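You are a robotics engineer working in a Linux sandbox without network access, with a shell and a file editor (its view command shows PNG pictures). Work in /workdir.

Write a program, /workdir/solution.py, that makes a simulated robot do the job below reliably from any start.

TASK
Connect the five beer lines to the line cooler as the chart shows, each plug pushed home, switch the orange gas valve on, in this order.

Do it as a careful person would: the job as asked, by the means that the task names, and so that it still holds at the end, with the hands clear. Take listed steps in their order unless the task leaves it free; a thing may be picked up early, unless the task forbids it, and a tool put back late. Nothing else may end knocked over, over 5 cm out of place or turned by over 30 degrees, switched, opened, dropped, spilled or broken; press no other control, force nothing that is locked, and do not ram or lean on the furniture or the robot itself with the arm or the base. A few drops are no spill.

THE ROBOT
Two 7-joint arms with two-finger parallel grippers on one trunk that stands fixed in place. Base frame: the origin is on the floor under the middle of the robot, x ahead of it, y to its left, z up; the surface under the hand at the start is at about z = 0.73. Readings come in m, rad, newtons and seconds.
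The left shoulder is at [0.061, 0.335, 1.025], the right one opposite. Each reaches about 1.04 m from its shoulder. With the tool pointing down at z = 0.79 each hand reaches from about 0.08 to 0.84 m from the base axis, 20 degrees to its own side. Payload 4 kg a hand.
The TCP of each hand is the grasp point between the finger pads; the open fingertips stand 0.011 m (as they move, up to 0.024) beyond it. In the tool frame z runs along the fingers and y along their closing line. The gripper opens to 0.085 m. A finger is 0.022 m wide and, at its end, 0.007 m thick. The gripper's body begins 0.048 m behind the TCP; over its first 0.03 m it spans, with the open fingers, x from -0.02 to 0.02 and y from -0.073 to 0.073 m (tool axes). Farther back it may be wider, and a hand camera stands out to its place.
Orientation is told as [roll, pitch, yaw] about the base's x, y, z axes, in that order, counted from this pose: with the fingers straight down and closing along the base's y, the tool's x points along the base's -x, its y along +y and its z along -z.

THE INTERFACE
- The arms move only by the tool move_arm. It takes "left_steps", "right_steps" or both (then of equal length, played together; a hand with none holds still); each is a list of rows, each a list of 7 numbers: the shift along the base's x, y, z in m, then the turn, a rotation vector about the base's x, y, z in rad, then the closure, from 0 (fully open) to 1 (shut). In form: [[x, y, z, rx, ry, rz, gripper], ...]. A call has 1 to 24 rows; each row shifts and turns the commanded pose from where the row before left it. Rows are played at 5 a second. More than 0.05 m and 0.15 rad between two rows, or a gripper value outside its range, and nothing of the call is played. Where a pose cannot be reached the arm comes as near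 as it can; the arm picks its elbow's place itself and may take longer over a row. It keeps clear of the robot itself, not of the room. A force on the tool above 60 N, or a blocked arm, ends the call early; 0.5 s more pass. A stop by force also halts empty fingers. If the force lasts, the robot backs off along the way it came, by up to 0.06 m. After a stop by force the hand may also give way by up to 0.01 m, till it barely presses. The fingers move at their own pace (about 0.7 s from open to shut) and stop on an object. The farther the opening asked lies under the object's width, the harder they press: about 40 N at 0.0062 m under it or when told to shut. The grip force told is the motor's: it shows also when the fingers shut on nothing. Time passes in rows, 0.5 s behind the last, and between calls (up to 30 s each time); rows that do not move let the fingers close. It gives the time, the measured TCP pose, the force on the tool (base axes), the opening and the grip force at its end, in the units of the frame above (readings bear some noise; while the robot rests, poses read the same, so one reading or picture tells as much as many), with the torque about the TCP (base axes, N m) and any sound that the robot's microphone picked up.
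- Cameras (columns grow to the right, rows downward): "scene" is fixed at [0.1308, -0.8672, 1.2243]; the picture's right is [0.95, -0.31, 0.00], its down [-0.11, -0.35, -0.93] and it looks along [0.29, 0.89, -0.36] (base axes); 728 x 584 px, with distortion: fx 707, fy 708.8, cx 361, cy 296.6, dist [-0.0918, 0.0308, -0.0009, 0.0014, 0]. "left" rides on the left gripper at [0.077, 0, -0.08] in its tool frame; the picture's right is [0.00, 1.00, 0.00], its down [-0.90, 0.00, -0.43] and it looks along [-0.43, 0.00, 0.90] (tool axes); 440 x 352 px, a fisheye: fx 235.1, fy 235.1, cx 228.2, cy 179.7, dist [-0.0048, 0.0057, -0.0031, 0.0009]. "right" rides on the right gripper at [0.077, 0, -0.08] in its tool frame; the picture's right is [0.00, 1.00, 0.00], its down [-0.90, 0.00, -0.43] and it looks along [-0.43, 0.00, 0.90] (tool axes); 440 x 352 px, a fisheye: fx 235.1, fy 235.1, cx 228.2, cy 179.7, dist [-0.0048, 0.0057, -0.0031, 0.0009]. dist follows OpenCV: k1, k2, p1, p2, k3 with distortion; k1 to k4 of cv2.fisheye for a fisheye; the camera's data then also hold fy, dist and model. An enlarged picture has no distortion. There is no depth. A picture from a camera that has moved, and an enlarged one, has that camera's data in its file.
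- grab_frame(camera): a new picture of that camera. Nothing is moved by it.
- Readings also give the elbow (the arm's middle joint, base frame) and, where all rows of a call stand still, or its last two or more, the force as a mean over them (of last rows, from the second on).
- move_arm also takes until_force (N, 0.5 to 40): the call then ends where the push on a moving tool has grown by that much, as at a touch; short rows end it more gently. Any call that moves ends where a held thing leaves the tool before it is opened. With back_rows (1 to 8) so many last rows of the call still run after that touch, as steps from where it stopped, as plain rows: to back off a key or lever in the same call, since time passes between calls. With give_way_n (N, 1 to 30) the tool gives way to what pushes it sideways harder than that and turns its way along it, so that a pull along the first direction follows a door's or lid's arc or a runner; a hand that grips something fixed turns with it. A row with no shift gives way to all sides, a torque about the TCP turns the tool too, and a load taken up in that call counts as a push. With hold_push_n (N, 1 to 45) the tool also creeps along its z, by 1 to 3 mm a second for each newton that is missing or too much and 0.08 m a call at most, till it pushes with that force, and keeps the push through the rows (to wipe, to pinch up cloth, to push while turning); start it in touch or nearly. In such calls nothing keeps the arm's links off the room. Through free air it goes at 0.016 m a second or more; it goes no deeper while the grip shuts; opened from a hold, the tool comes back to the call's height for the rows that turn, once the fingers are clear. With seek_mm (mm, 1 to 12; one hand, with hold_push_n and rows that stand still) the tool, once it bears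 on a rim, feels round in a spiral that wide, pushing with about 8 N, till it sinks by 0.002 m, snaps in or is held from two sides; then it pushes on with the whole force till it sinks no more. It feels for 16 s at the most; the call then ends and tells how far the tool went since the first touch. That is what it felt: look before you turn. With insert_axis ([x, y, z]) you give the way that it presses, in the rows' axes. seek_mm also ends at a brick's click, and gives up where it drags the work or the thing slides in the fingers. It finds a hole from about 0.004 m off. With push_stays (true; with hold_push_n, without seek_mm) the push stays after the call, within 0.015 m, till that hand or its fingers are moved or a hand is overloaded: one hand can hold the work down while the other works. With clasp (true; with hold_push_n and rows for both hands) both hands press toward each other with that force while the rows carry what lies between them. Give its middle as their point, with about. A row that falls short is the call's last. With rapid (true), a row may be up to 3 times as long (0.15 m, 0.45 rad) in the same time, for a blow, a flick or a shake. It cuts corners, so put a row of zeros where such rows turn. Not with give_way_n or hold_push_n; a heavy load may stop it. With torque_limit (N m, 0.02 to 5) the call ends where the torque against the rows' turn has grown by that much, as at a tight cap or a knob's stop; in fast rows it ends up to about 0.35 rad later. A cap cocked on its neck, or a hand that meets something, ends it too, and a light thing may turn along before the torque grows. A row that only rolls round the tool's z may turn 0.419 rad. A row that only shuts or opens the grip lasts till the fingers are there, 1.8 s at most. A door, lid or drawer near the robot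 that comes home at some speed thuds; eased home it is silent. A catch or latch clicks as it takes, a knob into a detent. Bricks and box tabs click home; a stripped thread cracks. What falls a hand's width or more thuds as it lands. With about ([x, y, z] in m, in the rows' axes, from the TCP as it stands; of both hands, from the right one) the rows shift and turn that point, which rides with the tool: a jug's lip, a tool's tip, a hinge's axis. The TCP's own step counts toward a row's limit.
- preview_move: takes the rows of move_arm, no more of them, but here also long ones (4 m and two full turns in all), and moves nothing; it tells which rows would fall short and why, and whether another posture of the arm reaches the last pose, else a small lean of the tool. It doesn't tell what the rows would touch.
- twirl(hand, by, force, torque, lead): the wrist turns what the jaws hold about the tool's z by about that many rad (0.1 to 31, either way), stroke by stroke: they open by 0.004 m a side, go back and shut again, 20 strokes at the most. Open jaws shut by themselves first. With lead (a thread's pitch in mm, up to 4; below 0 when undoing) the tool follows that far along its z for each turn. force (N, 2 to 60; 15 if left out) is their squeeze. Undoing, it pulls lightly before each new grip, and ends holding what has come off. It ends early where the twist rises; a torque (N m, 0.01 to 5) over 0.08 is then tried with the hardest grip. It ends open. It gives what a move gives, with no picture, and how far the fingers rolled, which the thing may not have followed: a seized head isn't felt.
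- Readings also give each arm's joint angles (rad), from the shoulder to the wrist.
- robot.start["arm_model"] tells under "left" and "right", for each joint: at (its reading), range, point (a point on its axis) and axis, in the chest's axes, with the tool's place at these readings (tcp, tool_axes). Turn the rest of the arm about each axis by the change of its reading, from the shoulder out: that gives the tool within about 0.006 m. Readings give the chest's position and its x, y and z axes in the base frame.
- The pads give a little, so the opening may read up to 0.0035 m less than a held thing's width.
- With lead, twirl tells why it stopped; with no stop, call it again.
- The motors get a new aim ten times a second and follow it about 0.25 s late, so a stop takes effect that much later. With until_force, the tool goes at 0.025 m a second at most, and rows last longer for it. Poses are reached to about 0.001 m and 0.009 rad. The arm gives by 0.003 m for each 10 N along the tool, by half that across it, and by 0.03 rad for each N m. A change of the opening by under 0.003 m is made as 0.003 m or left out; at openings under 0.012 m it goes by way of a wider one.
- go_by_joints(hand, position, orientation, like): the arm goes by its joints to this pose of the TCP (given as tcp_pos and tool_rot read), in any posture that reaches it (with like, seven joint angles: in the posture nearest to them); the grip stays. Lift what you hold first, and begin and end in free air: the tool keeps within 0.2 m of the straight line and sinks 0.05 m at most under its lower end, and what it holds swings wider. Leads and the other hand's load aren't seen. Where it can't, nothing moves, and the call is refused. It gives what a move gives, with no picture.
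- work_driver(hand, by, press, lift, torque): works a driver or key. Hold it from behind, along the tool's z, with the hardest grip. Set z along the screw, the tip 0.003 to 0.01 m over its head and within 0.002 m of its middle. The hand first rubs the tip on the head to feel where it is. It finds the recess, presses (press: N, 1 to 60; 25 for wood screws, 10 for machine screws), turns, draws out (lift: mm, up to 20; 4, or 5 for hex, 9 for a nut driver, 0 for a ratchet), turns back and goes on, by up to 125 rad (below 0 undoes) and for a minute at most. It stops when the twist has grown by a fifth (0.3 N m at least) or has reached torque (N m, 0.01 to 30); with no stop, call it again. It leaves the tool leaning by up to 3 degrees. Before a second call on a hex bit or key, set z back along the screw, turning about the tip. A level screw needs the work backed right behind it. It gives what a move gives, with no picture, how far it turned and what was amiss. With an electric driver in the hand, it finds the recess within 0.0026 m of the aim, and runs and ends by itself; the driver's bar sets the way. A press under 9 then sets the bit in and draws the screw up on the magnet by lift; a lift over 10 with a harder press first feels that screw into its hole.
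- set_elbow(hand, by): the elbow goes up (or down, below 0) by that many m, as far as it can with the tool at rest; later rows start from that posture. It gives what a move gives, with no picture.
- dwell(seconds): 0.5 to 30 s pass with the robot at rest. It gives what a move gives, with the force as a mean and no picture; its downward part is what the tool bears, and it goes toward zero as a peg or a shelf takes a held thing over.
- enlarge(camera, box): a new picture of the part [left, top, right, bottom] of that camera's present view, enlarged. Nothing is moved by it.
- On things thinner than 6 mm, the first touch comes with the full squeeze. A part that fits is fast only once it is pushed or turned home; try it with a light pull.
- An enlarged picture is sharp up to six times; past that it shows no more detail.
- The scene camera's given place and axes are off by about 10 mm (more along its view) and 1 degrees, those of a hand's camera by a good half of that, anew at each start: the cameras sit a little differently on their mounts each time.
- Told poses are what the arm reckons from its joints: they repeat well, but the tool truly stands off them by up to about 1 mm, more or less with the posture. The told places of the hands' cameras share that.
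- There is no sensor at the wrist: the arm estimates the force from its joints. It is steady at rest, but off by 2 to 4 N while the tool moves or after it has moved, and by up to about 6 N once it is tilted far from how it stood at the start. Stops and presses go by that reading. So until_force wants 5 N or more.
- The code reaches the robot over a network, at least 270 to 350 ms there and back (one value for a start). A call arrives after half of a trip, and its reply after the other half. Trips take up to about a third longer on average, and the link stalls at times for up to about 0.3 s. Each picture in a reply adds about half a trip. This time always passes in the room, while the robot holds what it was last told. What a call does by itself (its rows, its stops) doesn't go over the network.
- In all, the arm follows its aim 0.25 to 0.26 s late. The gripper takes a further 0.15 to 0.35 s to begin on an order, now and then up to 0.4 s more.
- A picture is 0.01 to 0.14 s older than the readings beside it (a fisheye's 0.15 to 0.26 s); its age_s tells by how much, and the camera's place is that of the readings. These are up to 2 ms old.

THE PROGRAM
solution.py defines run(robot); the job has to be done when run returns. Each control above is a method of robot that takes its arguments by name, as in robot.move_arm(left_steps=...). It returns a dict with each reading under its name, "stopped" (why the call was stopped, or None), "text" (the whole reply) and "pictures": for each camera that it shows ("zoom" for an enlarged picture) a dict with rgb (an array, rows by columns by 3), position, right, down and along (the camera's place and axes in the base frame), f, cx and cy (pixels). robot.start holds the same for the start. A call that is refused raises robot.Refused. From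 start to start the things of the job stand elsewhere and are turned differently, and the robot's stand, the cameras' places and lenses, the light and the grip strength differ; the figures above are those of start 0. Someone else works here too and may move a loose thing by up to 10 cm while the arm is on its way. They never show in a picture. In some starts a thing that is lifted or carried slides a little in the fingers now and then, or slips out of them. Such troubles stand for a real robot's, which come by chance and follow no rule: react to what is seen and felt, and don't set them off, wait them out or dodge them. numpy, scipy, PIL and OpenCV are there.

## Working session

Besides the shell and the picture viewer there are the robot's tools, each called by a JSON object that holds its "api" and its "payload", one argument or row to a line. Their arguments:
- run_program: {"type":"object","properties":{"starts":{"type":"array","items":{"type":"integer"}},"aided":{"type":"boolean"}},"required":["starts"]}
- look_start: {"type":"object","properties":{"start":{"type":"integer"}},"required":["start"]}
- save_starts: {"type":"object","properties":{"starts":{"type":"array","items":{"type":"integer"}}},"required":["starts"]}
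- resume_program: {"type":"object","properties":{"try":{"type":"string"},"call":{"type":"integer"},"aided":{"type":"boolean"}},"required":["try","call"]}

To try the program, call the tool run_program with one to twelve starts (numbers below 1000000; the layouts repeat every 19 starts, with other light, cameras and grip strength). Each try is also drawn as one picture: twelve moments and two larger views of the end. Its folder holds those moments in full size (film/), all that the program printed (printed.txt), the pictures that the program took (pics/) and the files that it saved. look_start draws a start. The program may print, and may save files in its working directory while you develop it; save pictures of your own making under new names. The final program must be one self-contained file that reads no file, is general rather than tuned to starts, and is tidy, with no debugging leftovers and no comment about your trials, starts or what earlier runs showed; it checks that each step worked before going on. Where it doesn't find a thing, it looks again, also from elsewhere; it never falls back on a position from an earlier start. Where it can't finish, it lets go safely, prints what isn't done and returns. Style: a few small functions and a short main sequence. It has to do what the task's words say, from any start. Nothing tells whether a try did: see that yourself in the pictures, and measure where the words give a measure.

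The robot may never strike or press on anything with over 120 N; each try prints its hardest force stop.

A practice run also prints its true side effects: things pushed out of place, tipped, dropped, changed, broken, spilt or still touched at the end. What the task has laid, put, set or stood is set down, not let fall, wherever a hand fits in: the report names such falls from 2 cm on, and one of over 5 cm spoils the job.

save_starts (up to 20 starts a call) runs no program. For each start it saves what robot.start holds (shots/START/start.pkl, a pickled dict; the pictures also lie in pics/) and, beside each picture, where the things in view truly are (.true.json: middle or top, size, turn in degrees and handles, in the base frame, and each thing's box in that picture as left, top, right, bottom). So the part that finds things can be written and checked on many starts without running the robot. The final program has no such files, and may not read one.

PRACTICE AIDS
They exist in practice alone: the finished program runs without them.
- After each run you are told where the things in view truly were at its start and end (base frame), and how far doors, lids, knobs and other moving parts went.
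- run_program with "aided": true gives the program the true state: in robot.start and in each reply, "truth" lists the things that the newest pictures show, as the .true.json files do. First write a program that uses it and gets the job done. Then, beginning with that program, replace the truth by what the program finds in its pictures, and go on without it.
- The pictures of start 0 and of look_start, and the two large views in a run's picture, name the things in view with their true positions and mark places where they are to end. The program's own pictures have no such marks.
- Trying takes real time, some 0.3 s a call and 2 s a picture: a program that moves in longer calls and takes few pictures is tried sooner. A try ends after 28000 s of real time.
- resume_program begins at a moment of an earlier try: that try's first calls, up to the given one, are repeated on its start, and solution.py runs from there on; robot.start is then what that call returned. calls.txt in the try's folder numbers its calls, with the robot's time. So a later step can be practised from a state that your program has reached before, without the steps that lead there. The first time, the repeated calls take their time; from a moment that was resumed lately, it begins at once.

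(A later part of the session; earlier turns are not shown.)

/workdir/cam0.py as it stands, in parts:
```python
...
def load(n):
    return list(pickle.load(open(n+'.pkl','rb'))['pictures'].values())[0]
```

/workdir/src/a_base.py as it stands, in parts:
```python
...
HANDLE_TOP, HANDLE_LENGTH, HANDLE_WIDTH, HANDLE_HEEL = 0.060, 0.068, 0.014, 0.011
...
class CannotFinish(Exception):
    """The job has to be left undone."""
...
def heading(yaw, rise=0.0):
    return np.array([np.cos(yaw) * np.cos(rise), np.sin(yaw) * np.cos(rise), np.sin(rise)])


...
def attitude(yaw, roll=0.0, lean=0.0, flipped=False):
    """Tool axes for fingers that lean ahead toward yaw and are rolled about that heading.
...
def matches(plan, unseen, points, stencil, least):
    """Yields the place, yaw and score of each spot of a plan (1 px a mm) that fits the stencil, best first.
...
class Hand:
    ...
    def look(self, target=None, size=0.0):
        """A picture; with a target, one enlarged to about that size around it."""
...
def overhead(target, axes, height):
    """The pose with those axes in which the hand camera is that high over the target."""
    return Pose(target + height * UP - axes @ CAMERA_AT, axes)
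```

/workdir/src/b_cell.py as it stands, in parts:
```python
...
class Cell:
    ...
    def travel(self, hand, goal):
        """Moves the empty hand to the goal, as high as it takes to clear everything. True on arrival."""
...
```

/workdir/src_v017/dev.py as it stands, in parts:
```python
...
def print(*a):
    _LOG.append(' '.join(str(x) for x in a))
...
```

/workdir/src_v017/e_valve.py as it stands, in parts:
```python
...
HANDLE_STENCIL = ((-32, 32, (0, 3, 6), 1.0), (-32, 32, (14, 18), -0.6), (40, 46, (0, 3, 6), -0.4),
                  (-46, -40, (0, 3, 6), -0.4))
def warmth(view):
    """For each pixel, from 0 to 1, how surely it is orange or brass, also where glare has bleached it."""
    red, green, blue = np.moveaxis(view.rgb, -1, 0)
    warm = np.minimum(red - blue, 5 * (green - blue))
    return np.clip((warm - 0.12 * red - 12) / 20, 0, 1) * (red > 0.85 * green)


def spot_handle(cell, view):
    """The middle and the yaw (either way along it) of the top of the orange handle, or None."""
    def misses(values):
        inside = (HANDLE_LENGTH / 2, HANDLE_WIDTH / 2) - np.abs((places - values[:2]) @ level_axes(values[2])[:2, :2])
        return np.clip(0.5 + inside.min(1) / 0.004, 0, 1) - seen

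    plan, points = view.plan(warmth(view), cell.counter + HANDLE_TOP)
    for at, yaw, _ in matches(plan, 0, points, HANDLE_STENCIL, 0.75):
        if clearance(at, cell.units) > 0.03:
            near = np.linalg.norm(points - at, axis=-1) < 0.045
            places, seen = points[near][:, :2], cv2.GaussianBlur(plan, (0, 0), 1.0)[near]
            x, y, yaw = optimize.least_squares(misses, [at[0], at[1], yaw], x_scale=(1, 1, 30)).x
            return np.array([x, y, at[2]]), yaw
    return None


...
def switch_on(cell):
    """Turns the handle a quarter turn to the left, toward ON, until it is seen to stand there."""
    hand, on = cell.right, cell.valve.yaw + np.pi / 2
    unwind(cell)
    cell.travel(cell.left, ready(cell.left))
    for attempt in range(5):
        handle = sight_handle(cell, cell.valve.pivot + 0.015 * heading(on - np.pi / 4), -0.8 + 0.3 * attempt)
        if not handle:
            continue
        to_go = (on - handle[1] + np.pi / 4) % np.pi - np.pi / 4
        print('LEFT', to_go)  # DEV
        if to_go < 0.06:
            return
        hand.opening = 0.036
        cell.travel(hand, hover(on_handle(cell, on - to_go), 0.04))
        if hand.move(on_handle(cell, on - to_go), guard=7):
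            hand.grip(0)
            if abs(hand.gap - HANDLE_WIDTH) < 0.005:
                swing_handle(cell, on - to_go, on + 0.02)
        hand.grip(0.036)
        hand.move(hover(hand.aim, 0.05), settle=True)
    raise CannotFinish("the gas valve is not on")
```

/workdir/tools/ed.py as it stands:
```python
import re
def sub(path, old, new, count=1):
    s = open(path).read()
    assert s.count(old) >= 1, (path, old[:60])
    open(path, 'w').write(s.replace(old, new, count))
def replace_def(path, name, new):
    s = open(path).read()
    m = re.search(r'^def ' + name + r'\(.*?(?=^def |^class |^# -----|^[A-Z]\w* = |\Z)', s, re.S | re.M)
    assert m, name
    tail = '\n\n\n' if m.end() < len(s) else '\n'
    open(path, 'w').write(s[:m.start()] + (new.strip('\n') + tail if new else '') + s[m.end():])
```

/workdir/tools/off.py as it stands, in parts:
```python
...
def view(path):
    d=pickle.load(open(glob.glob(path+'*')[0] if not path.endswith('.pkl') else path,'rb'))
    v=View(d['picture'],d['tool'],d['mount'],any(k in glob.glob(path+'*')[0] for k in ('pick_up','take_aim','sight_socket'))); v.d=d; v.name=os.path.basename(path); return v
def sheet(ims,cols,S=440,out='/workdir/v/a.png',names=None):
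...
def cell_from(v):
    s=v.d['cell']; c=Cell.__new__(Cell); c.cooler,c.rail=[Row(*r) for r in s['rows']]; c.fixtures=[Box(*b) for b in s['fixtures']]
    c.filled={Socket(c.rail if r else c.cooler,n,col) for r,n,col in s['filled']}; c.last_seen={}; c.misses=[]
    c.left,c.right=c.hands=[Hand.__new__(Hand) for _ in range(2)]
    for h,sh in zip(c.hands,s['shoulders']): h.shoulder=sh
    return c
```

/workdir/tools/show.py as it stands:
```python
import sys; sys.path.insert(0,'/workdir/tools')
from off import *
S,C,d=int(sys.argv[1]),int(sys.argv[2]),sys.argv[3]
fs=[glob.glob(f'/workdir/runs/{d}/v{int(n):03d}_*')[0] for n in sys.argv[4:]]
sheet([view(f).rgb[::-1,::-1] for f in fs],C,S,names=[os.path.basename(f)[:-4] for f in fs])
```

```bash
cd /workdir; for s in 1 8 9; do echo "#### $s"; python3 tools/digest.py 018_start$s | cut -c1-260; done
```

```text
#### 1
=== SOCKET red 0.139
 v21/c44 0.284,-0.101 y84 ci w(0,0,0,0.024,0.0) h h push-10.3 True
=== SOCKET red -0.09
 v25/c64 0.453,0.044 y5 ci w(0,0,0,0.024,0.0) hERR[-3, -1, 1] hERR[-3, 0, 0] RIM [-13.1 -0.2 0.2] push-18.3 True
=== SOCKET green 0.089
 v29/c86 0.398,-0.010 y82 ci w(0.16,-0.024,0,0.019,0.053) h[2, 0, 1] h[2, 0, 1] push-11.8 True
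=== SOCKET green -0.21
 v33/c107 0.448,-0.021 y34 ci w(0,0,0,0.024,0.003) h h push-17.9 True
=== SOCKET yellow 0.239
 v37/c129 0.235,0.233 y74 ci w(0,0,0,0.024,0.0) h h push-13. True
=== SOCKET yellow -0.03
 v41/c149 0.375,0.192 y58 ci w(0.07,-0.012,0,0.024,0.035) h h push-22. True
=== SOCKET purple 0.189
 v45/c172 0.364,0.384 y112 ci w(0,0,0,0.024,0.0) h h push-12.6 True
=== SOCKET purple -0.27
 v49/c192 0.333,0.428 y51 CI-None HOLD [0.33 0.42 0.73] [0. 0. 0.] PULL[ 0.04 -0.03 0. ]
 v52/c204 0.380,0.391 y50 ci w(0.02,0,0,0.019,0.0) h h push-14.6 True
=== SOCKET blue 0.289
 v56/c227 0.488,0.398 y107 CI-None HOLD [0.50 0.35 0.73] [-1. -0. 0.] gap4 PULL[-0.12 -0.03 0. ]
 v59/c239 0.337,0.343 y146 ci r-7.2 w(0.01,0,0,0.024,0.0) h[3, 0, -2]ERR[-3, 2, -2] h[3, 0, -2] push-15.2 True
=== SOCKET blue -0.15
 v63/c261 0.307,0.337 y126 ci w(0,0,0,0.024,0.0) h[2, 0, -1] h push-19.8 True blu+1.7 yel+1.6[0.15] pur+1.1 red+0.6[0.119] gre-0.8 yel+1.2[0.142] red+0.6[0.103] blu+0.9[0.126] gre+0.2[0.106] pur+0.4[0.102]
LEFT 1.5749327910288642
LAG 1.5812506575858798 [-0.07, -0.06, 0.1]
LAG 0.02597862487512792 [-0.08, 0.6, -0.53]
LAG 0.012263371232288378 [-0.48, 0.29, -0.82]
LAG 0.014516377591627716 [-0.07, 0.86, -0.67]
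LEFT 0.008143721874597887
SUCCESS
#### 8
=== SOCKET red 0.239
 v21/c44 0.242,-0.020 y96 ci w(0,0,0,0.024,0.0) h h push-12. True
=== SOCKET red 0.01
 v25/c64 0.306,0.182 y94 ci r-4.0 w(0.26,-0.036,0.03,0.024,0.06) h[6, 1, 2]ERR[-2, -10, 3]-None LAY PULL[-0.03 -0.04 0. ]
 v29/c79 0.297,0.148 y53 ci w(0.05,0,0,0.019,0.031) h h push-10.5 True
=== SOCKET green 0.189
 v33/c99 0.363,-0.009 y96 ci w(0,0,0,0.024,0.007) h h push-12.9 True
=== SOCKET green -0.11
 v37/c120 0.404,0.004 y-31 ci w(0.12,0,-0.03,0.024,0.043) h h push-14.4 True
=== SOCKET yellow 0.339
 v41/c141 0.298,0.348 y101 ci w(0.16,0.036,0,0.024,0.0) h h push-15.9 True
=== SOCKET yellow 0.07
 v45/c162 0.362,0.376 y95 ci w(0.28,-0.012,0,0.024,0.053) h[2, 0, 1] h[3, 0, 1] push-10.2 True
=== SOCKET purple 0.289
 v49/c184 0.393,0.447 y79 ci w(0.03,0,0,0.019,0.0) h h push-16. True
=== SOCKET purple -0.17
 ~
 v53/c206 0.369,0.468 y43 CI-None HOLD [0.36 0.46 0.73] [0. 0. 0.] PULL[ 0.02 -0.05 0. ]
 v56/c218 0.391,0.413 y41 ci w(0.02,0,0,0.019,0.0) h h push-14.9 True
=== SOCKET blue 0.389
 v60/c241 0.472,0.489 y77 ci w(0,0,0,0.024,0.0) h h push-17.9 True
=== SOCKET blue -0.05
 v64/c261 0.443,0.444 y56 CI-None HOLD [0.35 0.36 0.73] [-3. 3. 0.] gap4 PULL[-0.02 -0.12 0. ]
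 v71/c279(5 looks) 0.450,0.463 y15 CI-None HOLD [0.39 0.43 0.73] [0. 0. 0.] STOP(seize) gap5 PULL[-0.04 -0.03 0. ]
 v90/c315 NOTFOUND
NOTE fetch 57 [0.2908 0.563  0.7329]
 HOLD [0.29 0.56 0.73] [-2. -1. 0.] PULL[ 0.02 -0.05 0. ]
 v93/c327 0.319,0.499 y108 ci z+3 r-6.6 w(0,0,0,0.024,0.0) h h push-15.9 True blu+0.8 yel+1.0[0.108] pur+0.2 red+0.5[0.149] gre+0.5 yel+0.8[0.117] red-0.1[0.106] blu+0.4[0.109] gre+0.2[0.106] pur+0.2
LEFT 1.5723064378429212
LAG 1.567804142693019 [-0.25, 0.13, -0.04]
LAG 0.08670401822878837 [-0.34, -0.58, -0.83]
LAG 0.0005655275729878895 [-0.47, -0.47, -0.8]
FAILED the gas valve is not on
#### 9
=== SOCKET red 0.141
 v21/c44 0.279,-0.093 y110 ci w(0,0,0,0.024,0.0) h h push-12.3 True
=== SOCKET red -0.08
 v25/c64 0.386,0.036 y29 ci w(0.14,-0.036,0,0.024,0.06) h[1, 2, 0] h RIM [-12.1 0.7 -0.3] push-23.6 True
=== SOCKET green 0.091
 v29/c85 0.410,0.015 y99 ci w(0.05,0,0,0.019,0.037) h h push-14.6 True
=== SOCKET green -0.20
 v33/c106 0.448,0.041 y74 CI-None HOLD [ 0.41 -0.02 0.73] [ 1. -1. 0.] gap4 PULL[-0.07 -0.04 0. ]
 v36/c118 0.447,-0.027 y24 ci w(0,0,0,0.024,0.0) h[0, 2, 0] h push-17.7 True
=== SOCKET yellow 0.241
 v40/c139 0.283,0.249 y69 ci w(0,0,0,0.024,0.0) h h push-18.4 True
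=== SOCKET yellow -0.02
 ~
 v44/c161 0.234,0.373 y77 CI-None HOLD [0.23 0.37 0.73] [0. 0. 0.] PULL[ 0.03 -0.05 0. ]
 v47/c174 0.265,0.331 y77 ci w(0.02,0,0,0.019,0.0) h h push-21. True
=== SOCKET blue 0.291
 v51/c196 0.394,0.266 y91 ci w(0.49,-0.012,0,0.019,0.045) HOLD [0.39 0.22 0.73] [0. 0. 0.] gap4 PULL[-0.11 -0.05 0. ] ~
 v55/c213 0.247,0.207 y128 ci w(0,0,0,0.024,0.0) h[2, 1, -2]ERR[-3, 3, -1] h[2, 1, -2]ERR[4, 1, -2] push-21.2 True
=== SOCKET blue -0.14
 v59/c235 0.438,0.297 y88 CI-None HOLD [0.41 0.22 0.73] [ 2. -3. 0.] STOP(seize) gap2 PULL[-0.03 -0.08 0. ]
 v77/c269 NOTFOUND
NOTE fetch 28 [0.3772 0.0999 0.7331]
 HOLD [0.37 0.24 0.73] [-2. 2. 0.] STOP(seize) gap3 PULL[0.02 0.05 0. ]
 v92/c300(13 looks) 0.464,0.301 y75 CI-None HOLD [0.39 0.21 0.73] [ 4. -14. 0.] gap0 SEIZE-F
 v106/c327(12 looks) 0.461,0.285 y-114 ERR[-5, -9, -1] t82 CI-None HOLD [0.37 0.20 0.73] [0. 0. 0.] gap0 SEIZE-F ~
 v115/c350(7 looks) 0.456,0.279 y-120 ERR[-4, -5, -1] t78 ~ HOLD [0.40 0.21 0.73] [-4. 13. 0.] gap0 SEIZE-F
 v118/c363 0.427,0.292 y70 CI-None HOLD [0.36 0.22 0.73] [-1. 3. 0.] STOP(seize) SEIZE-F
 v121/c373 0.446,0.315 y75 HOLD [0.39 0.23 0.73] [-1. 3. 0.] STOP(seize) gap0 SEIZE-F
 v124/c385 0.432,0.237 y28 ci z+3 r-7.1 w(0.1,-0.024,0,0.024,0.047) h[13, 1, 2]ERR[-6, -2, 2]-None LAY PULL[-0.06 -0.06 0. ] STOP(lay_down)
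 v128/c400 0.424,0.259 y38 ci r-4.1 w(0.38,0,-0.03,0.019,0.043) STOP(seize) SEIZE-F
 v130/c408 0.436,0.254 y32 HOLD [0.40 0.23 0.73] [-0. 1. 0.] STOP(seize) gap4 PULL[-0.05 -0.07 0. ]
 v133/c420 0.449,0.274 y33 CI-None HOLD [0.35 0.24 0.73] [ 0. -2. 0.] gap4 PULL[-0.03 -0.17 0. ]
 v136/c433 0.456,0.280 y-127 ERR[-6, -5, 0] t84 CI-None HOLD [0.34 0.17 0.73] [0. 0. 0.] STOP(seize) gap0 SEIZE-F
 v143/c451(5 looks) 0.462,0.305 y62 CI-None HOLD [0.41 0.24 0.73] [-1. 2. 0.] STOP(seize) SEIZE-F
 v161/c483 NOTFOUND
NOTE fetch 32 [0.4624 0.107  0.7331]
 HOLD [0.36 0.15 0.73] [0. 0. 0.] STOP(seize) gap0 SEIZE-F
 v173/c508(10 looks) 0.459,0.286 y71 CI-None HOLD [0.35 0.18 0.73] [0. 0. 0.] gap3 PULL[-0.16 -0.07 0. ] STOP(pull)
 v186/c535(11 looks) 0.465,0.301 y78 CI-None HOLD [0.38 0.16 0.73] [15. 7. 0.] STOP(seize) gap4 PULL[-0.17 -0.03 0. ] STOP(pull)
FAILED the blue line could not be connected
```

```bash
cd /workdir; python3 tools/show.py 480 4 018_start9 51 55 59 60 61 62 78 79 124 130 134 187
```

```text
(no output)
```

View /workdir/v/a.png

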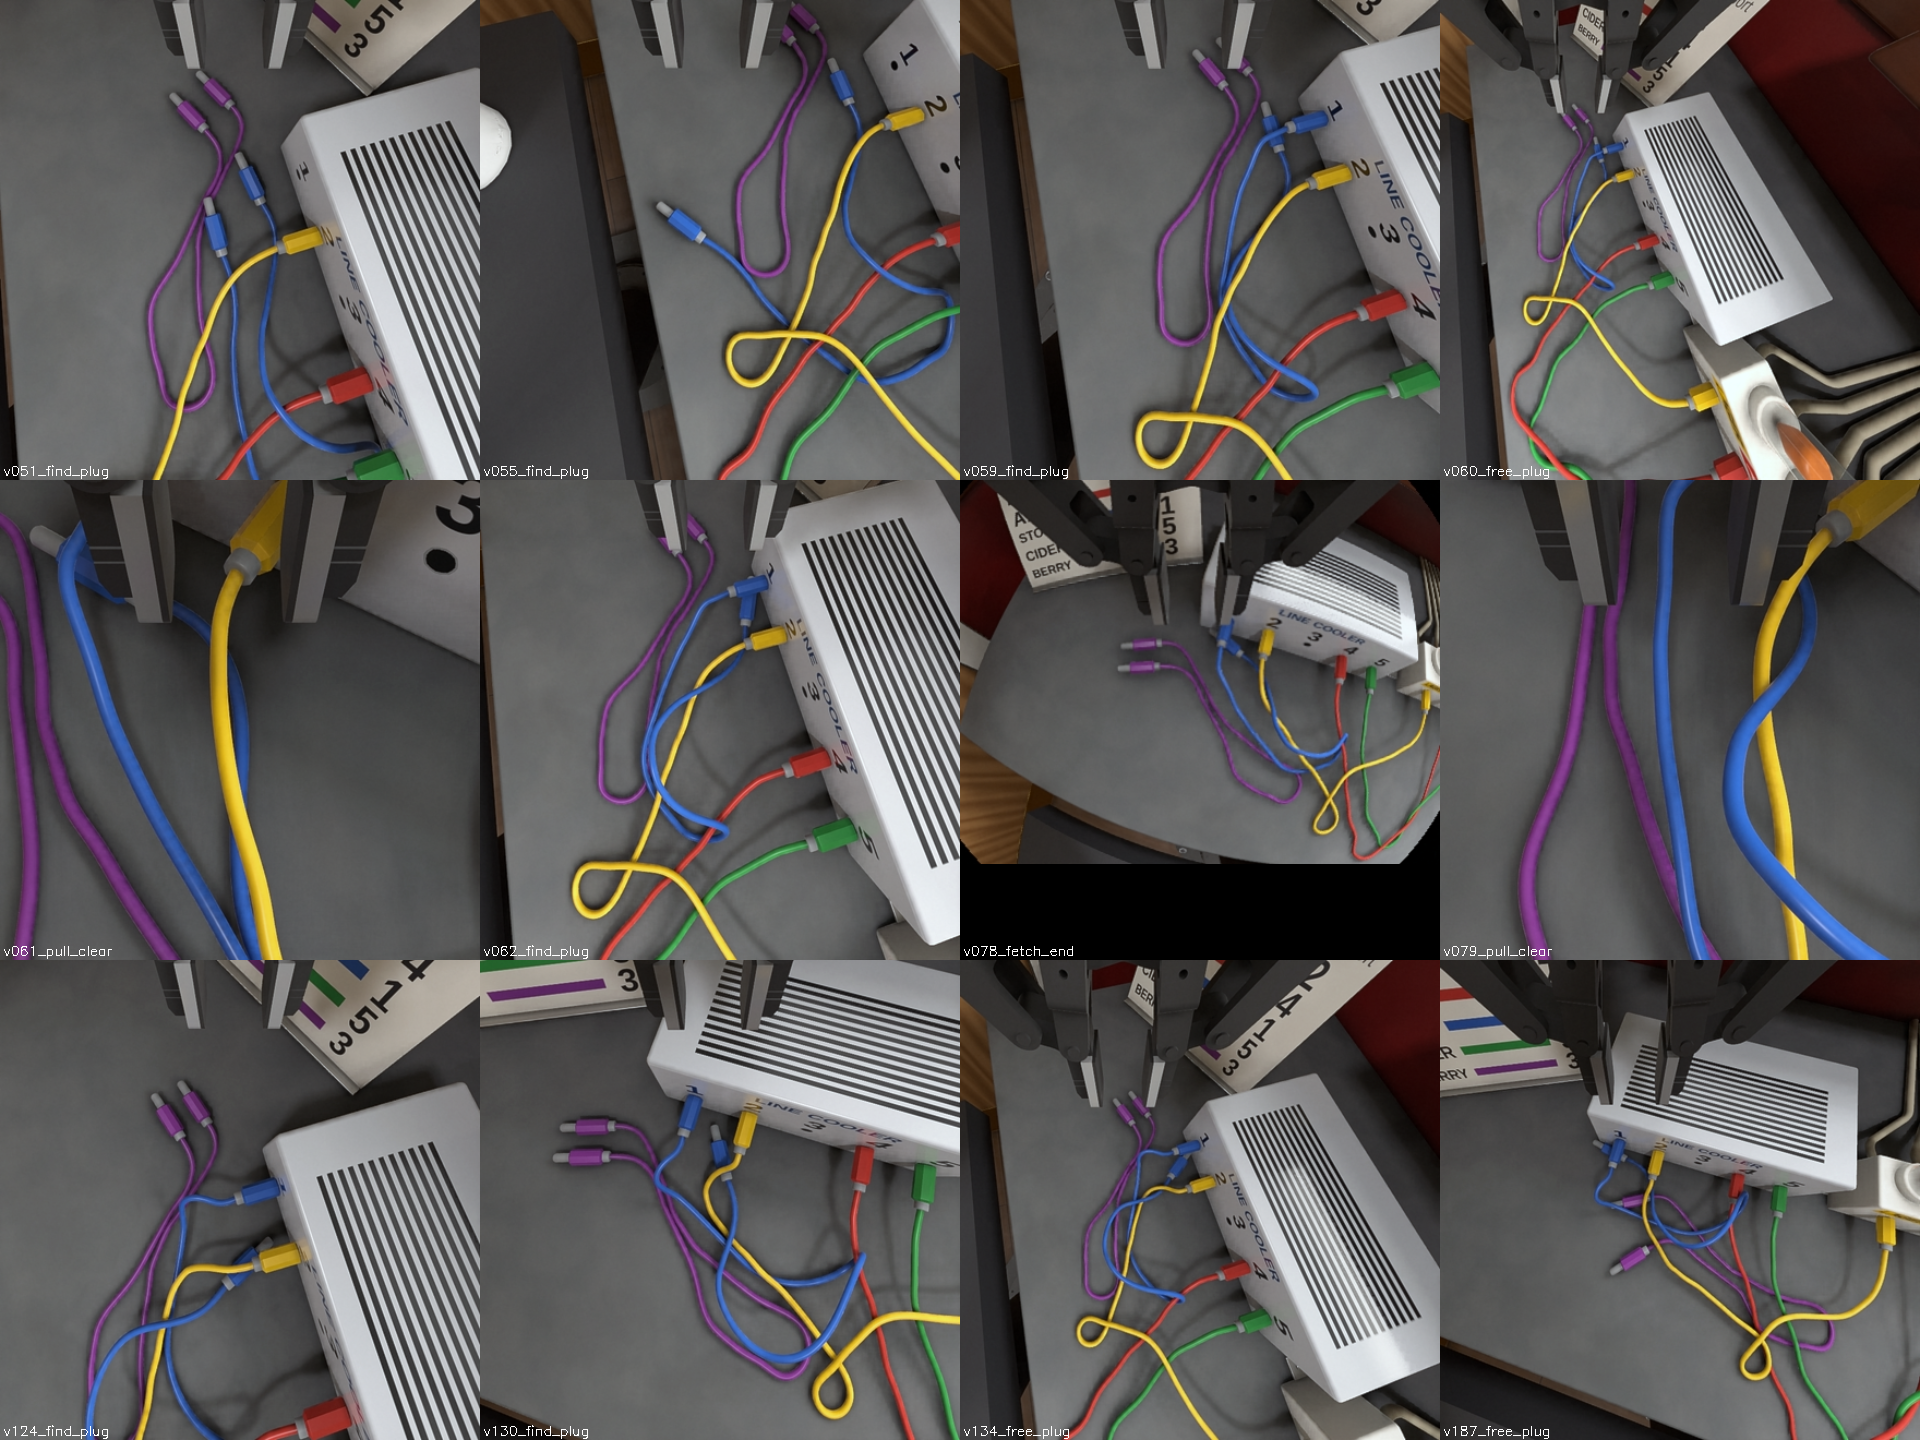

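```bash
cd /workdir; ls runs/018_start8 | grep handle; python3 - <<'E'
import pickle,glob
last=None
for f in sorted(glob.glob('/workdir/runs/018_start1/v*.pkl'))[28:]:
    d=pickle.load(open(f,'rb'))
    c=[t['centre'] for t in d['truth'] or [] if t['name']=='green plug' and abs(t['centre'][1]-0.09)<0.01]
    if c and c!=last: print(f[-22:],c); last=c
E
grep -n -A22 "v032_take_aim" runs/018_start1/log.txt | cut -c1-250 | head -16; python3 tools/show.py 450 4 018_start8 8 $(ls runs/018_start8 | grep sight_handle | tail -5 | cut -c2-4)
```

```text
v008_sight_handle.pkl
v107_sight_handle.pkl
v108_sight_handle.pkl
v109_sight_handle.pkl
v110_sight_handle.pkl
v111_sight_handle.pkl
art1/v032_take_aim.pkl [[0.429, 0.09, 0.771]]
rt1/v033_find_plug.pkl [[0.465, 0.09, 0.77]]
147:  PIC v032_take_aim call 96
148-SLID [ 1.7 -0.4  0.8] err [-1.7 -0.9 -1. ] tilt 91 misfit [0.019, 0.018, 0.023]
149-  measure_held -> [-0.0044 -0.0004  0.0214] lean 0.337 d [-1.9 -0.4 -0.1] -0.008 err [-1.7 -0.9 -1. ] tilt 91
150-HOLE [-0.   0.8 -0.1] 0
151-   m97 222.1 enter l n1 [0.43   0.0902 0.7878] [-0.    0.    0.34] e [-0.3  0.1 -0.5] F [-0.7  2.2 -3. ] 0.0148 sw 0.3   
152-   m98 224.1 enter l n6 [0.4384 0.0897 0.7877] [-0.    0.    0.34] e [-1.9 -0.5 -0.6] F [-4.4  0.5  0.2] 0.0148 sw 0.31   
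153-   m99 225.1 push_home l n1 [0.4414 0.0896 0.7881] [-0.    0.    0.33] e [-2.9 -0.5 -1.1] F [-4.8  0.7 -0.8] 0.0148 sw 0.32   
154-   m100 226.1 push_home l n1 [0.4435 0.0898 0.788 ] [-0.01  0.    0.33] e [-4.8 -0.4 -1.5] F [-8.1 -0.1 -2.1] 0.0148 sw 0.32   
155-   m101 227.2 push_home l n1 [0.445  0.0895 0.7884] [-0.01  0.    0.33] e [-7.3 -0.4 -0.8] F [-12.6   1.    0.2] 0.0148 sw 0.32   
156-   m102 228.2 push_home l n1 [0.448  0.0896 0.7885] [-0.    0.    0.32] e [-8.3 -0.5 -1.6] F [-13.4   0.7   0.5] 0.0148 sw 0.33   heard: snap
157-PUSHED [-11.8   0.1   2. ] [-11.8   0.1   2. ] True
158-   m103 229.4 push_home l n2 [0.4481 0.0897 0.7886] [-0.01  0.    0.32] e [0.1 0.1 0.1] F [-1.   0.3 -1.7] 0.0148 sw 0.33   
159-   m104 231.4 let_go l n3 [0.4481 0.0897 0.7885] [-0.01  0.    0.32] e [0.1 0.1 0. ] F [-0.4  0.8 -1.9] 0.0407 sw 0.33   
160-   m105 233.1 let_go l n4 [0.4319 0.0892 0.8356] [-0.01  0.    0.32] e [-0.2 -0.2 -0.3] F [ 1.9  0.8 -2.3] 0.0407 sw 0.34   
161-=== SOCKET green [ 0.4764 -0.2103  0.7685]
162-   m106 237.3 look_down l n16 [0.4242 0.0515 0.9388] [ 1.3   0.   -0.15] e [ 1.1 -0.7  0.3] F [0.6 1.3 1.5] 0.0237 sw 0.36   
```

View /workdir/v/a.png

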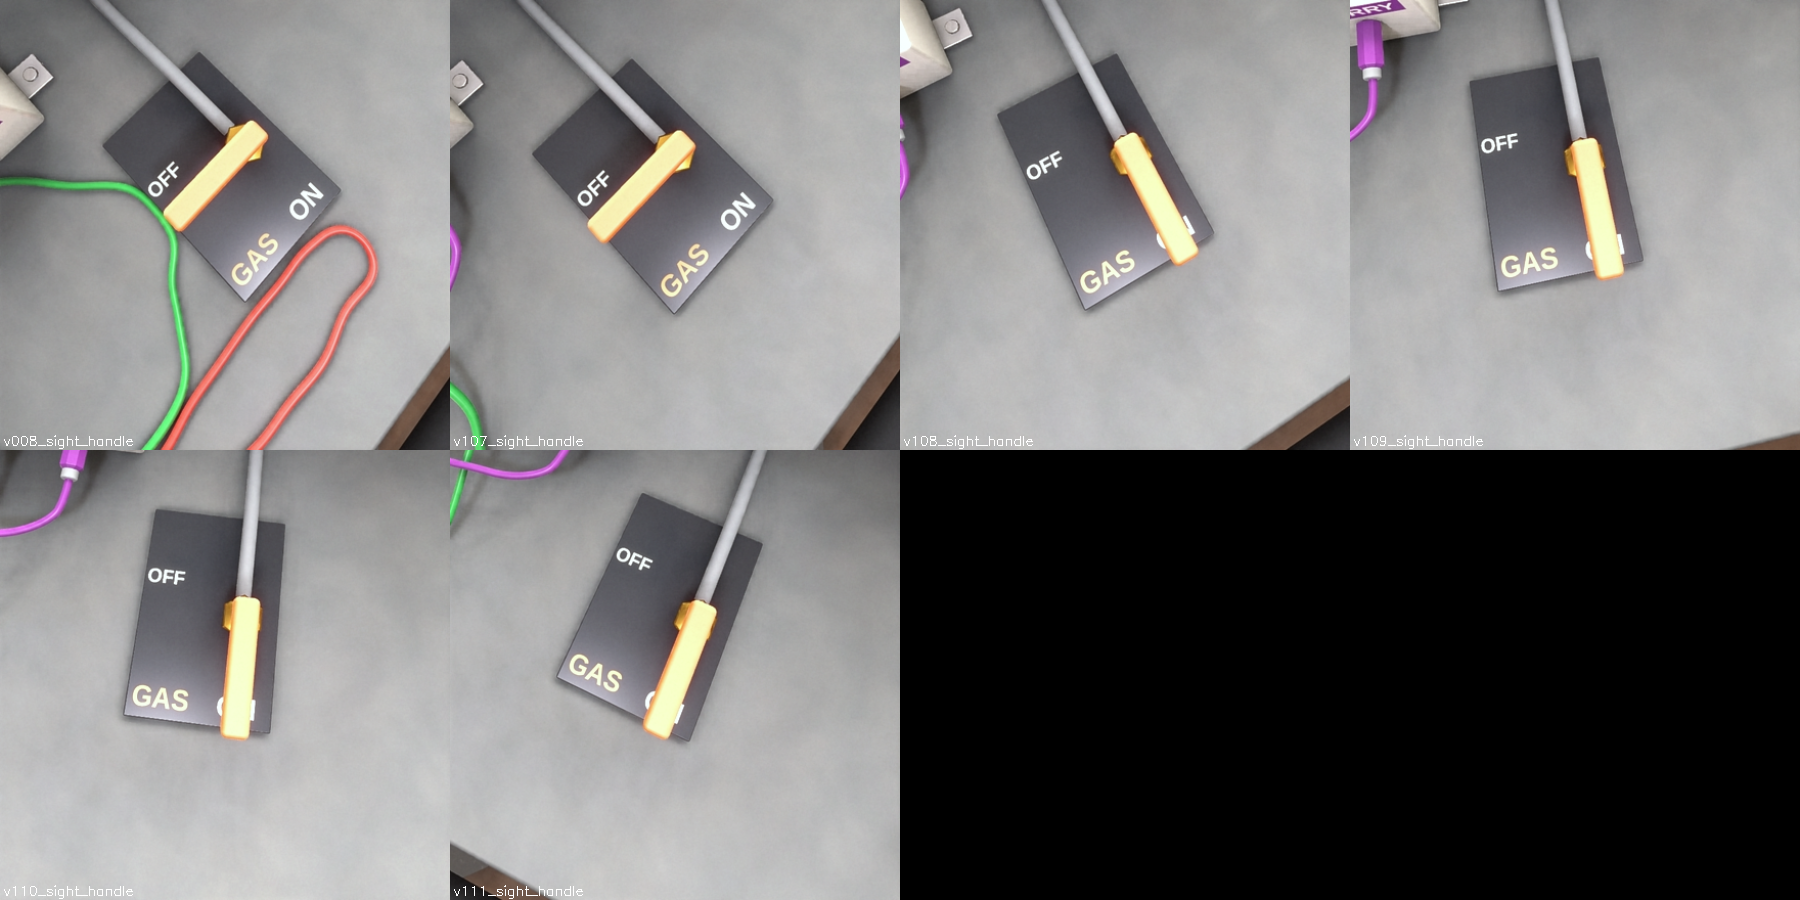

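```bash
cd /workdir; cat > /tmp/t3.py <<'E'
import sys; sys.path.insert(0,'/workdir/tools')
from off import *
ims=[]
for n in (107,108,109,110):
    v=view(f'/workdir/runs/018_start8/v{n:03d}_'); cell=cell_from(v)
    plan, points = v.plan(warmth(v), cell.counter + HANDLE_TOP)
    print([(a,y,s) for a,y,s in matches(plan,0,points,HANDLE_STENCIL,0.3)][:2])
    ims.append(255*plan[260:460,260:460]); w=warmth(v); print(v.rgb[w>0.5].mean(0), v.picture['rgb'][w>0.5].mean(0))
    ims.append(255*w)
sheet(ims,4,400)
E
python3 /tmp/t3.py; grep -n "spot_handle" runs/018_start8/log.txt
```

```text
[(array([ 0.3722, -0.2602,  0.7904]), np.float64(-1.5707963267948966), np.float64(0.9956189318136742)), (array([ 0.3762, -0.2852,  0.7904]), np.float64(1.9896753472735353), np.float64(0.4456440064130407))]
[199.5295 178.8324 132.8   ] [204.6078 177.0969 130.6466]
[(array([ 0.3541, -0.2815,  0.7904]), np.float64(-0.10471975511965992), np.float64(0.5363522641496224)), (array([ 0.3791, -0.2875,  0.7904]), np.float64(-0.41887902047863923), np.float64(0.35272470766847785))]
[183.0394 161.9256 118.5878] [187.7619 160.384  116.6225]
[(array([ 0.353 , -0.2824,  0.7904]), np.float64(0.05235987755982974), np.float64(0.6645653818434576)), (array([ 0.378 , -0.2774,  0.7904]), np.float64(-2.6179938779914944), np.float64(0.38354522135870694))]
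[214.0822 193.8419 139.4495] [219.6277 192.0261 137.094 ]
[(array([ 0.3706, -0.2804,  0.7904]), np.float64(-2.8797932657906435), np.float64(0.3237497640768009))]
[222.0849 198.3147 138.3671] [227.8145 196.4158 136.0535]
17:  spot_handle -> (array([ 0.369 , -0.2606,  0.7901]), np.float64(-1.5926788782593904))
20:  spot_handle -> (array([ 0.3732, -0.2609,  0.7901]), np.float64(-1.5615646503653815))
590:  spot_handle -> (array([ 0.3723, -0.2604,  0.7904]), np.float64(-1.5630747614134064))
605:  spot_handle -> None
608:  spot_handle -> None
611:  spot_handle -> None
614:  spot_handle -> None
```

View /workdir/v/a.png

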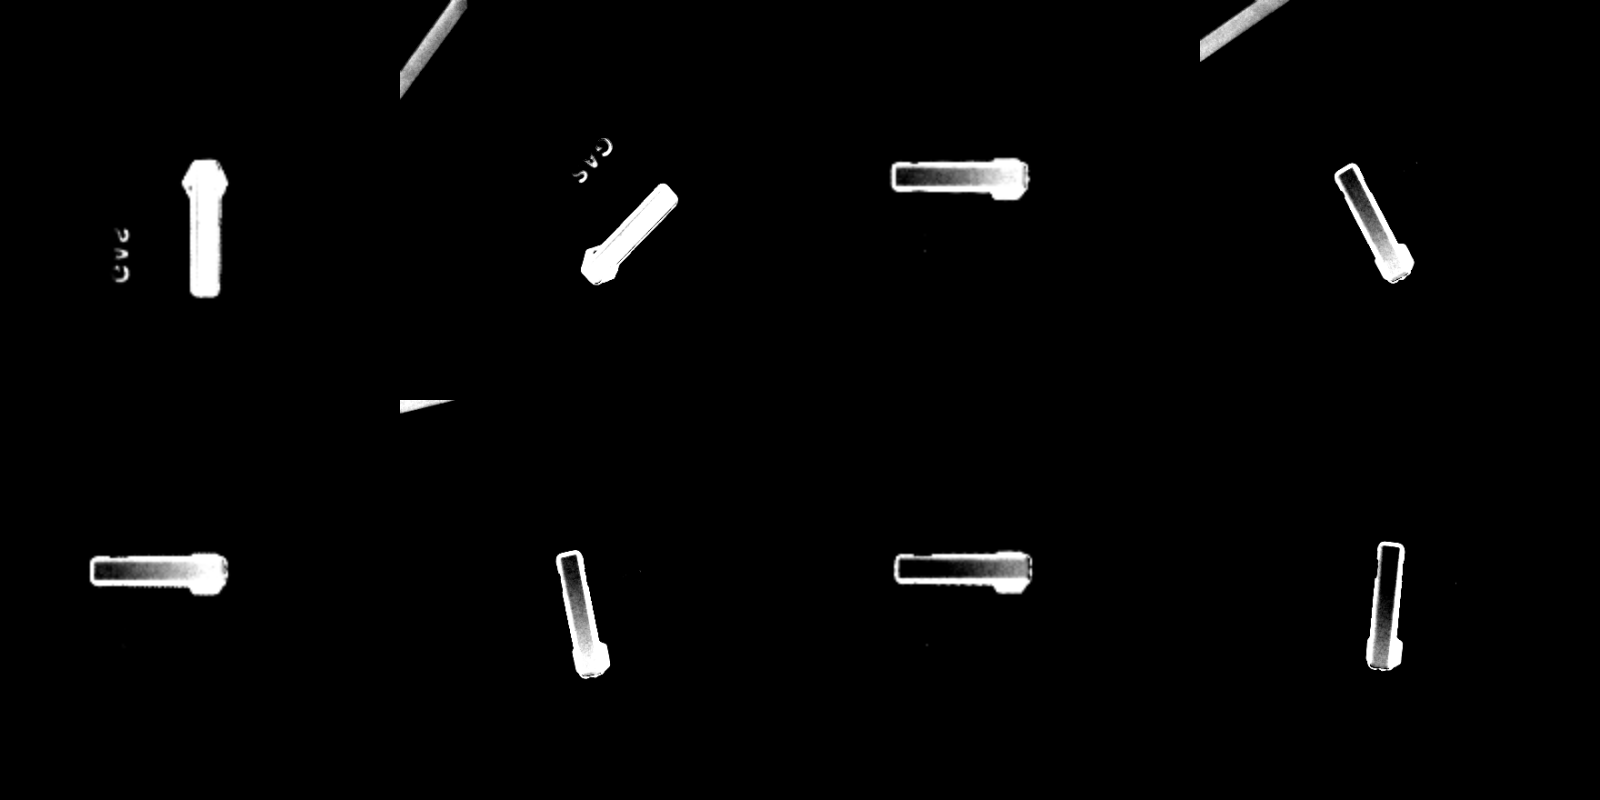

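```bash
cd /workdir; cat > /tmp/e4.py <<'E'
import sys; sys.path.insert(0,'/workdir/tools')
from ed import *
p='/workdir/src/e_valve.py'
sub(p,'''    plan, points = view.plan(warmth(view), cell.counter + HANDLE_TOP)
''','''    plan, points = view.plan(warmth(view), cell.counter + HANDLE_TOP)
    plan = cv2.morphologyEx(plan, cv2.MORPH_CLOSE, cv2.getStructuringElement(cv2.MORPH_ELLIPSE, (13, 13)))
''')
replace_def(p,'sight_handle','''
def sight_handle(cell, near):
    """The handle as seen from straight above, or else from a little aside, out of the glare; or None."""
    for back, side in ((0, 0), (0, 0.07), (0.07, 0), (0, -0.07)):
        over = near - back * cell.rail.inward + side * cell.rail.left
        cell.travel(cell.right, overhead(over, attitude(cell.rail.yaw - 0.8, lean=-0.15), 0.25))
        if handle := spot_handle(cell, cell.right.look(near, 0.2)):
            return handle
    return None
''')
sub(p,'''    for attempt in range(5):
        handle = sight_handle(cell, cell.valve.pivot + 0.015 * heading(on - np.pi / 4), -0.8 + 0.3 * attempt)
        if not handle:
            continue
''','''    for _ in range(5):
        handle = sight_handle(cell, cell.valve.pivot + 0.015 * heading(on - np.pi / 4))
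        if not handle:
            raise CannotFinish("the gas valve's handle can't be seen")
''')
E
python3 /tmp/e4.py; cat > /tmp/t3.py <<'E'
import sys; sys.path.insert(0,'/workdir/tools')
from off import *
for f in sorted(glob.glob('/workdir/runs/01[2-8]*/v*_sight_handle.pkl')+glob.glob('/workdir/runs/01[78]*/v*_find_valve.pkl')):
    v=view(f); cell=cell_from(v); h=spot_handle(cell,v)
    t=[t for t in v.d['truth'] or [] if 'valve' in t['name']]
    print(f[14:-4], h and t and (np.round(1000*(h[0]-t[0]['centre'])[:2],1), round((np.degrees(h[1])-t[0]['now'])%180-90,1)))
E
python3 /tmp/t3.py
```

```text
012_start0/v008_sight_handle (array([ 1.1, -1. ]), np.float64(0.4))
012_start12/v012_sight_handle (array([0.5, 0.3]), np.float64(-0.1))
012_start12/v069_sight_handle (array([ 0.4, -0.1]), np.float64(-0.1))
012_start12/v070_sight_handle (array([0.5, 0.4]), np.float64(0.2))
012_start15/v008_sight_handle (array([0.9, 0.1]), np.float64(0.3))
012_start18/v009_sight_handle (array([1. , 0.6]), np.float64(0.1))
012_start3/v010_sight_handle (array([1.4, 0.1]), np.float64(-0.1))
012_start5/v009_sight_handle (array([0.3, 0.3]), np.float64(-0.5))
014_start0/v009_sight_handle (array([ 1. , -0.8]), np.float64(0.3))
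014_start11/v010_sight_handle (array([ 0.2, -0.6]), np.float64(-0.1))
014_start18/v009_sight_handle (array([0.8, 0.9]), np.float64(0.2))
014_start3/v014_sight_handle (array([ 1.2, -0.2]), np.float64(-0.3))
014_start5/v013_sight_handle (array([0.2, 0.3]), np.float64(-0.7))
014_start5/v088_sight_handle (array([-0.1, -0.3]), np.float64(-0.6))
014_start5/v089_sight_handle (array([0.6, 0.3]), np.float64(-0.0))
014_start7/v009_sight_handle (array([1.3, 0. ]), np.float64(0.2))
017_start0/v007_find_valve (array([-3.6,  3.3]), np.float64(0.4))
017_start0/v008_sight_handle (array([0.9, 0.2]), np.float64(-0.1))
017_start11/v009_find_valve (array([-3.8, -0.2]), np.float64(-3.1))
017_start11/v010_sight_handle (array([ 0.3, -0.3]), np.float64(0.0))
017_start18/v008_find_valve (array([-3.8,  1.2]), np.float64(-2.8))
017_start18/v009_sight_handle (array([0.8, 1. ]), np.float64(-0.2))
017_start18/v094_sight_handle (array([0.1, 0.5]), np.float64(0.1))
017_start18/v095_sight_handle (array([0.4, 1.1]), np.float64(0.6))
017_start2/v008_find_valve (array([-3.2,  0.3]), np.float64(-0.1))
017_start2/v009_sight_handle (array([0.4, 0.2]), np.float64(-0.1))
017_start2/v096_sight_handle (array([ 0.3, -0.2]), np.float64(-0.7))
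017_start2/v097_sight_handle (array([0.7, 0.3]), np.float64(0.2))
017_start3/v011_find_valve (array([-2.9,  0.8]), np.float64(-2.2))
017_start3/v012_sight_handle (array([1.2, 0.4]), np.float64(-0.4))
017_start3/v090_sight_handle (array([0.8, 0.2]), np.float64(-0.4))
017_start3/v091_sight_handle (array([0.9, 1. ]), np.float64(0.3))
017_start7/v008_find_valve (array([-2.8,  0.3]), np.float64(-2.7))
017_start7/v009_sight_handle (array([0.9, 0.1]), np.float64(-0.1))
018_start1/v007_find_valve (array([-2.6, -0.1]), np.float64(-2.9))
018_start1/v008_sight_handle (array([ 0.1, -0.1]), np.float64(-0.2))
018_start1/v077_sight_handle (array([-0.7,  0. ]), np.float64(-0.4))
018_start1/v078_sight_handle (array([0.2, 0.1]), np.float64(0.0))
018_start10/v007_find_valve (array([-3.2,  0.4]), np.float64(-2.9))
018_start10/v008_sight_handle (array([0.8, 0. ]), np.float64(-0.5))
018_start10/v098_sight_handle (array([ 0.9, -0.7]), np.float64(-0.6))
018_start10/v099_sight_handle (array([ 1.3, -0.1]), np.float64(0.1))
018_start11/v007_find_valve (array([-3.3, -0.5]), np.float64(-1.3))
018_start11/v008_sight_handle (array([ 0.1, -0.4]), np.float64(-0.5))
018_start11/v098_sight_handle (array([ 0.1, -0.2]), np.float64(-0.4))
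018_start11/v099_sight_handle (array([0.9, 0.4]), np.float64(0.5))
018_start4/v007_find_valve (array([-3. ,  1.1]), np.float64(-3.0))
018_start4/v008_sight_handle (array([0.5, 0.8]), np.float64(-0.3))
018_start4/v077_sight_handle (array([0.3, 0.7]), np.float64(-0.2))
018_start4/v078_sight_handle (array([0.8, 1.3]), np.float64(0.9))
018_start6/v007_find_valve (array([-2.2,  1.5]), np.float64(-2.1))
018_start6/v008_sight_handle (array([ 2.5, -0.2]), np.float64(-0.3))
018_start6/v099_sight_handle (array([ 1.4, -1.5]), np.float64(-0.1))
018_start6/v100_sight_handle (array([ 1.7, -1. ]), np.float64(-0.2))
018_start7/v007_find_valve (array([-1.8,  0.7]), np.float64(-2.7))
018_start7/v008_sight_handle (array([1.3, 0.1]), np.float64(-0.3))
018_start7/v087_sight_handle (array([1.2, 0. ]), np.float64(-0.2))
018_start7/v088_sight_handle (array([1.6, 0.8]), np.float64(0.2))
018_start8/v007_find_valve (array([-2.6,  0.5]), np.float64(-2.0))
018_start8/v008_sight_handle (array([1.3, 0.1]), np.float64(0.5))
018_start8/v107_sight_handle (array([0.4, 0.6]), np.float64(0.4))
018_start8/v108_sight_handle (array([0.6, 0.5]), np.float64(0.0))
018_start8/v109_sight_handle (array([0.8, 1. ]), np.float64(0.5))
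018_start8/v110_sight_handle (array([0.7, 1. ]), np.float64(0.4))
018_start8/v111_sight_handle (array([0.7, 0.9]), np.float64(0.1))
018_start9/v007_find_valve (array([-2.9,  0.5]), np.float64(-0.1))
018_start9/v008_sight_handle (array([0.8, 0.6]), np.float64(-0.3))
```

```bash
cd /workdir; cat > /tmp/t4.py <<'E'
import sys; sys.path.insert(0,'/workdir/tools')
from off import *
from PIL import Image
ims=[];names=[]
for r in ('018_start1','018_start4','018_start6','018_start8','018_start10','018_start7','018_start11','017_start3'):
    fs=sorted(glob.glob(f'/workdir/runs/{r}/film/*')); 
    if not ims: print(fs)
    im=np.array(Image.open(fs[-1]).convert('RGB')); ims.append(im); names.append(r)
sheet(ims,4,480,names=names)
E
python3 /tmp/t4.py
```

```text
['/workdir/runs/018_start1/film/00_0s.png', '/workdir/runs/018_start1/film/01_27s.png', '/workdir/runs/018_start1/film/02_56s.png', '/workdir/runs/018_start1/film/03_88s.png', '/workdir/runs/018_start1/film/04_130s.png', '/workdir/runs/018_start1/film/05_172s.png', '/workdir/runs/018_start1/film/06_231s.png', '/workdir/runs/018_start1/film/07_303s.png', '/workdir/runs/018_start1/film/08_390s.png', '/workdir/runs/018_start1/film/09_507s.png', '/workdir/runs/018_start1/film/10_632s.png', '/workdir/runs/018_start1/film/11_743s.png']
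```

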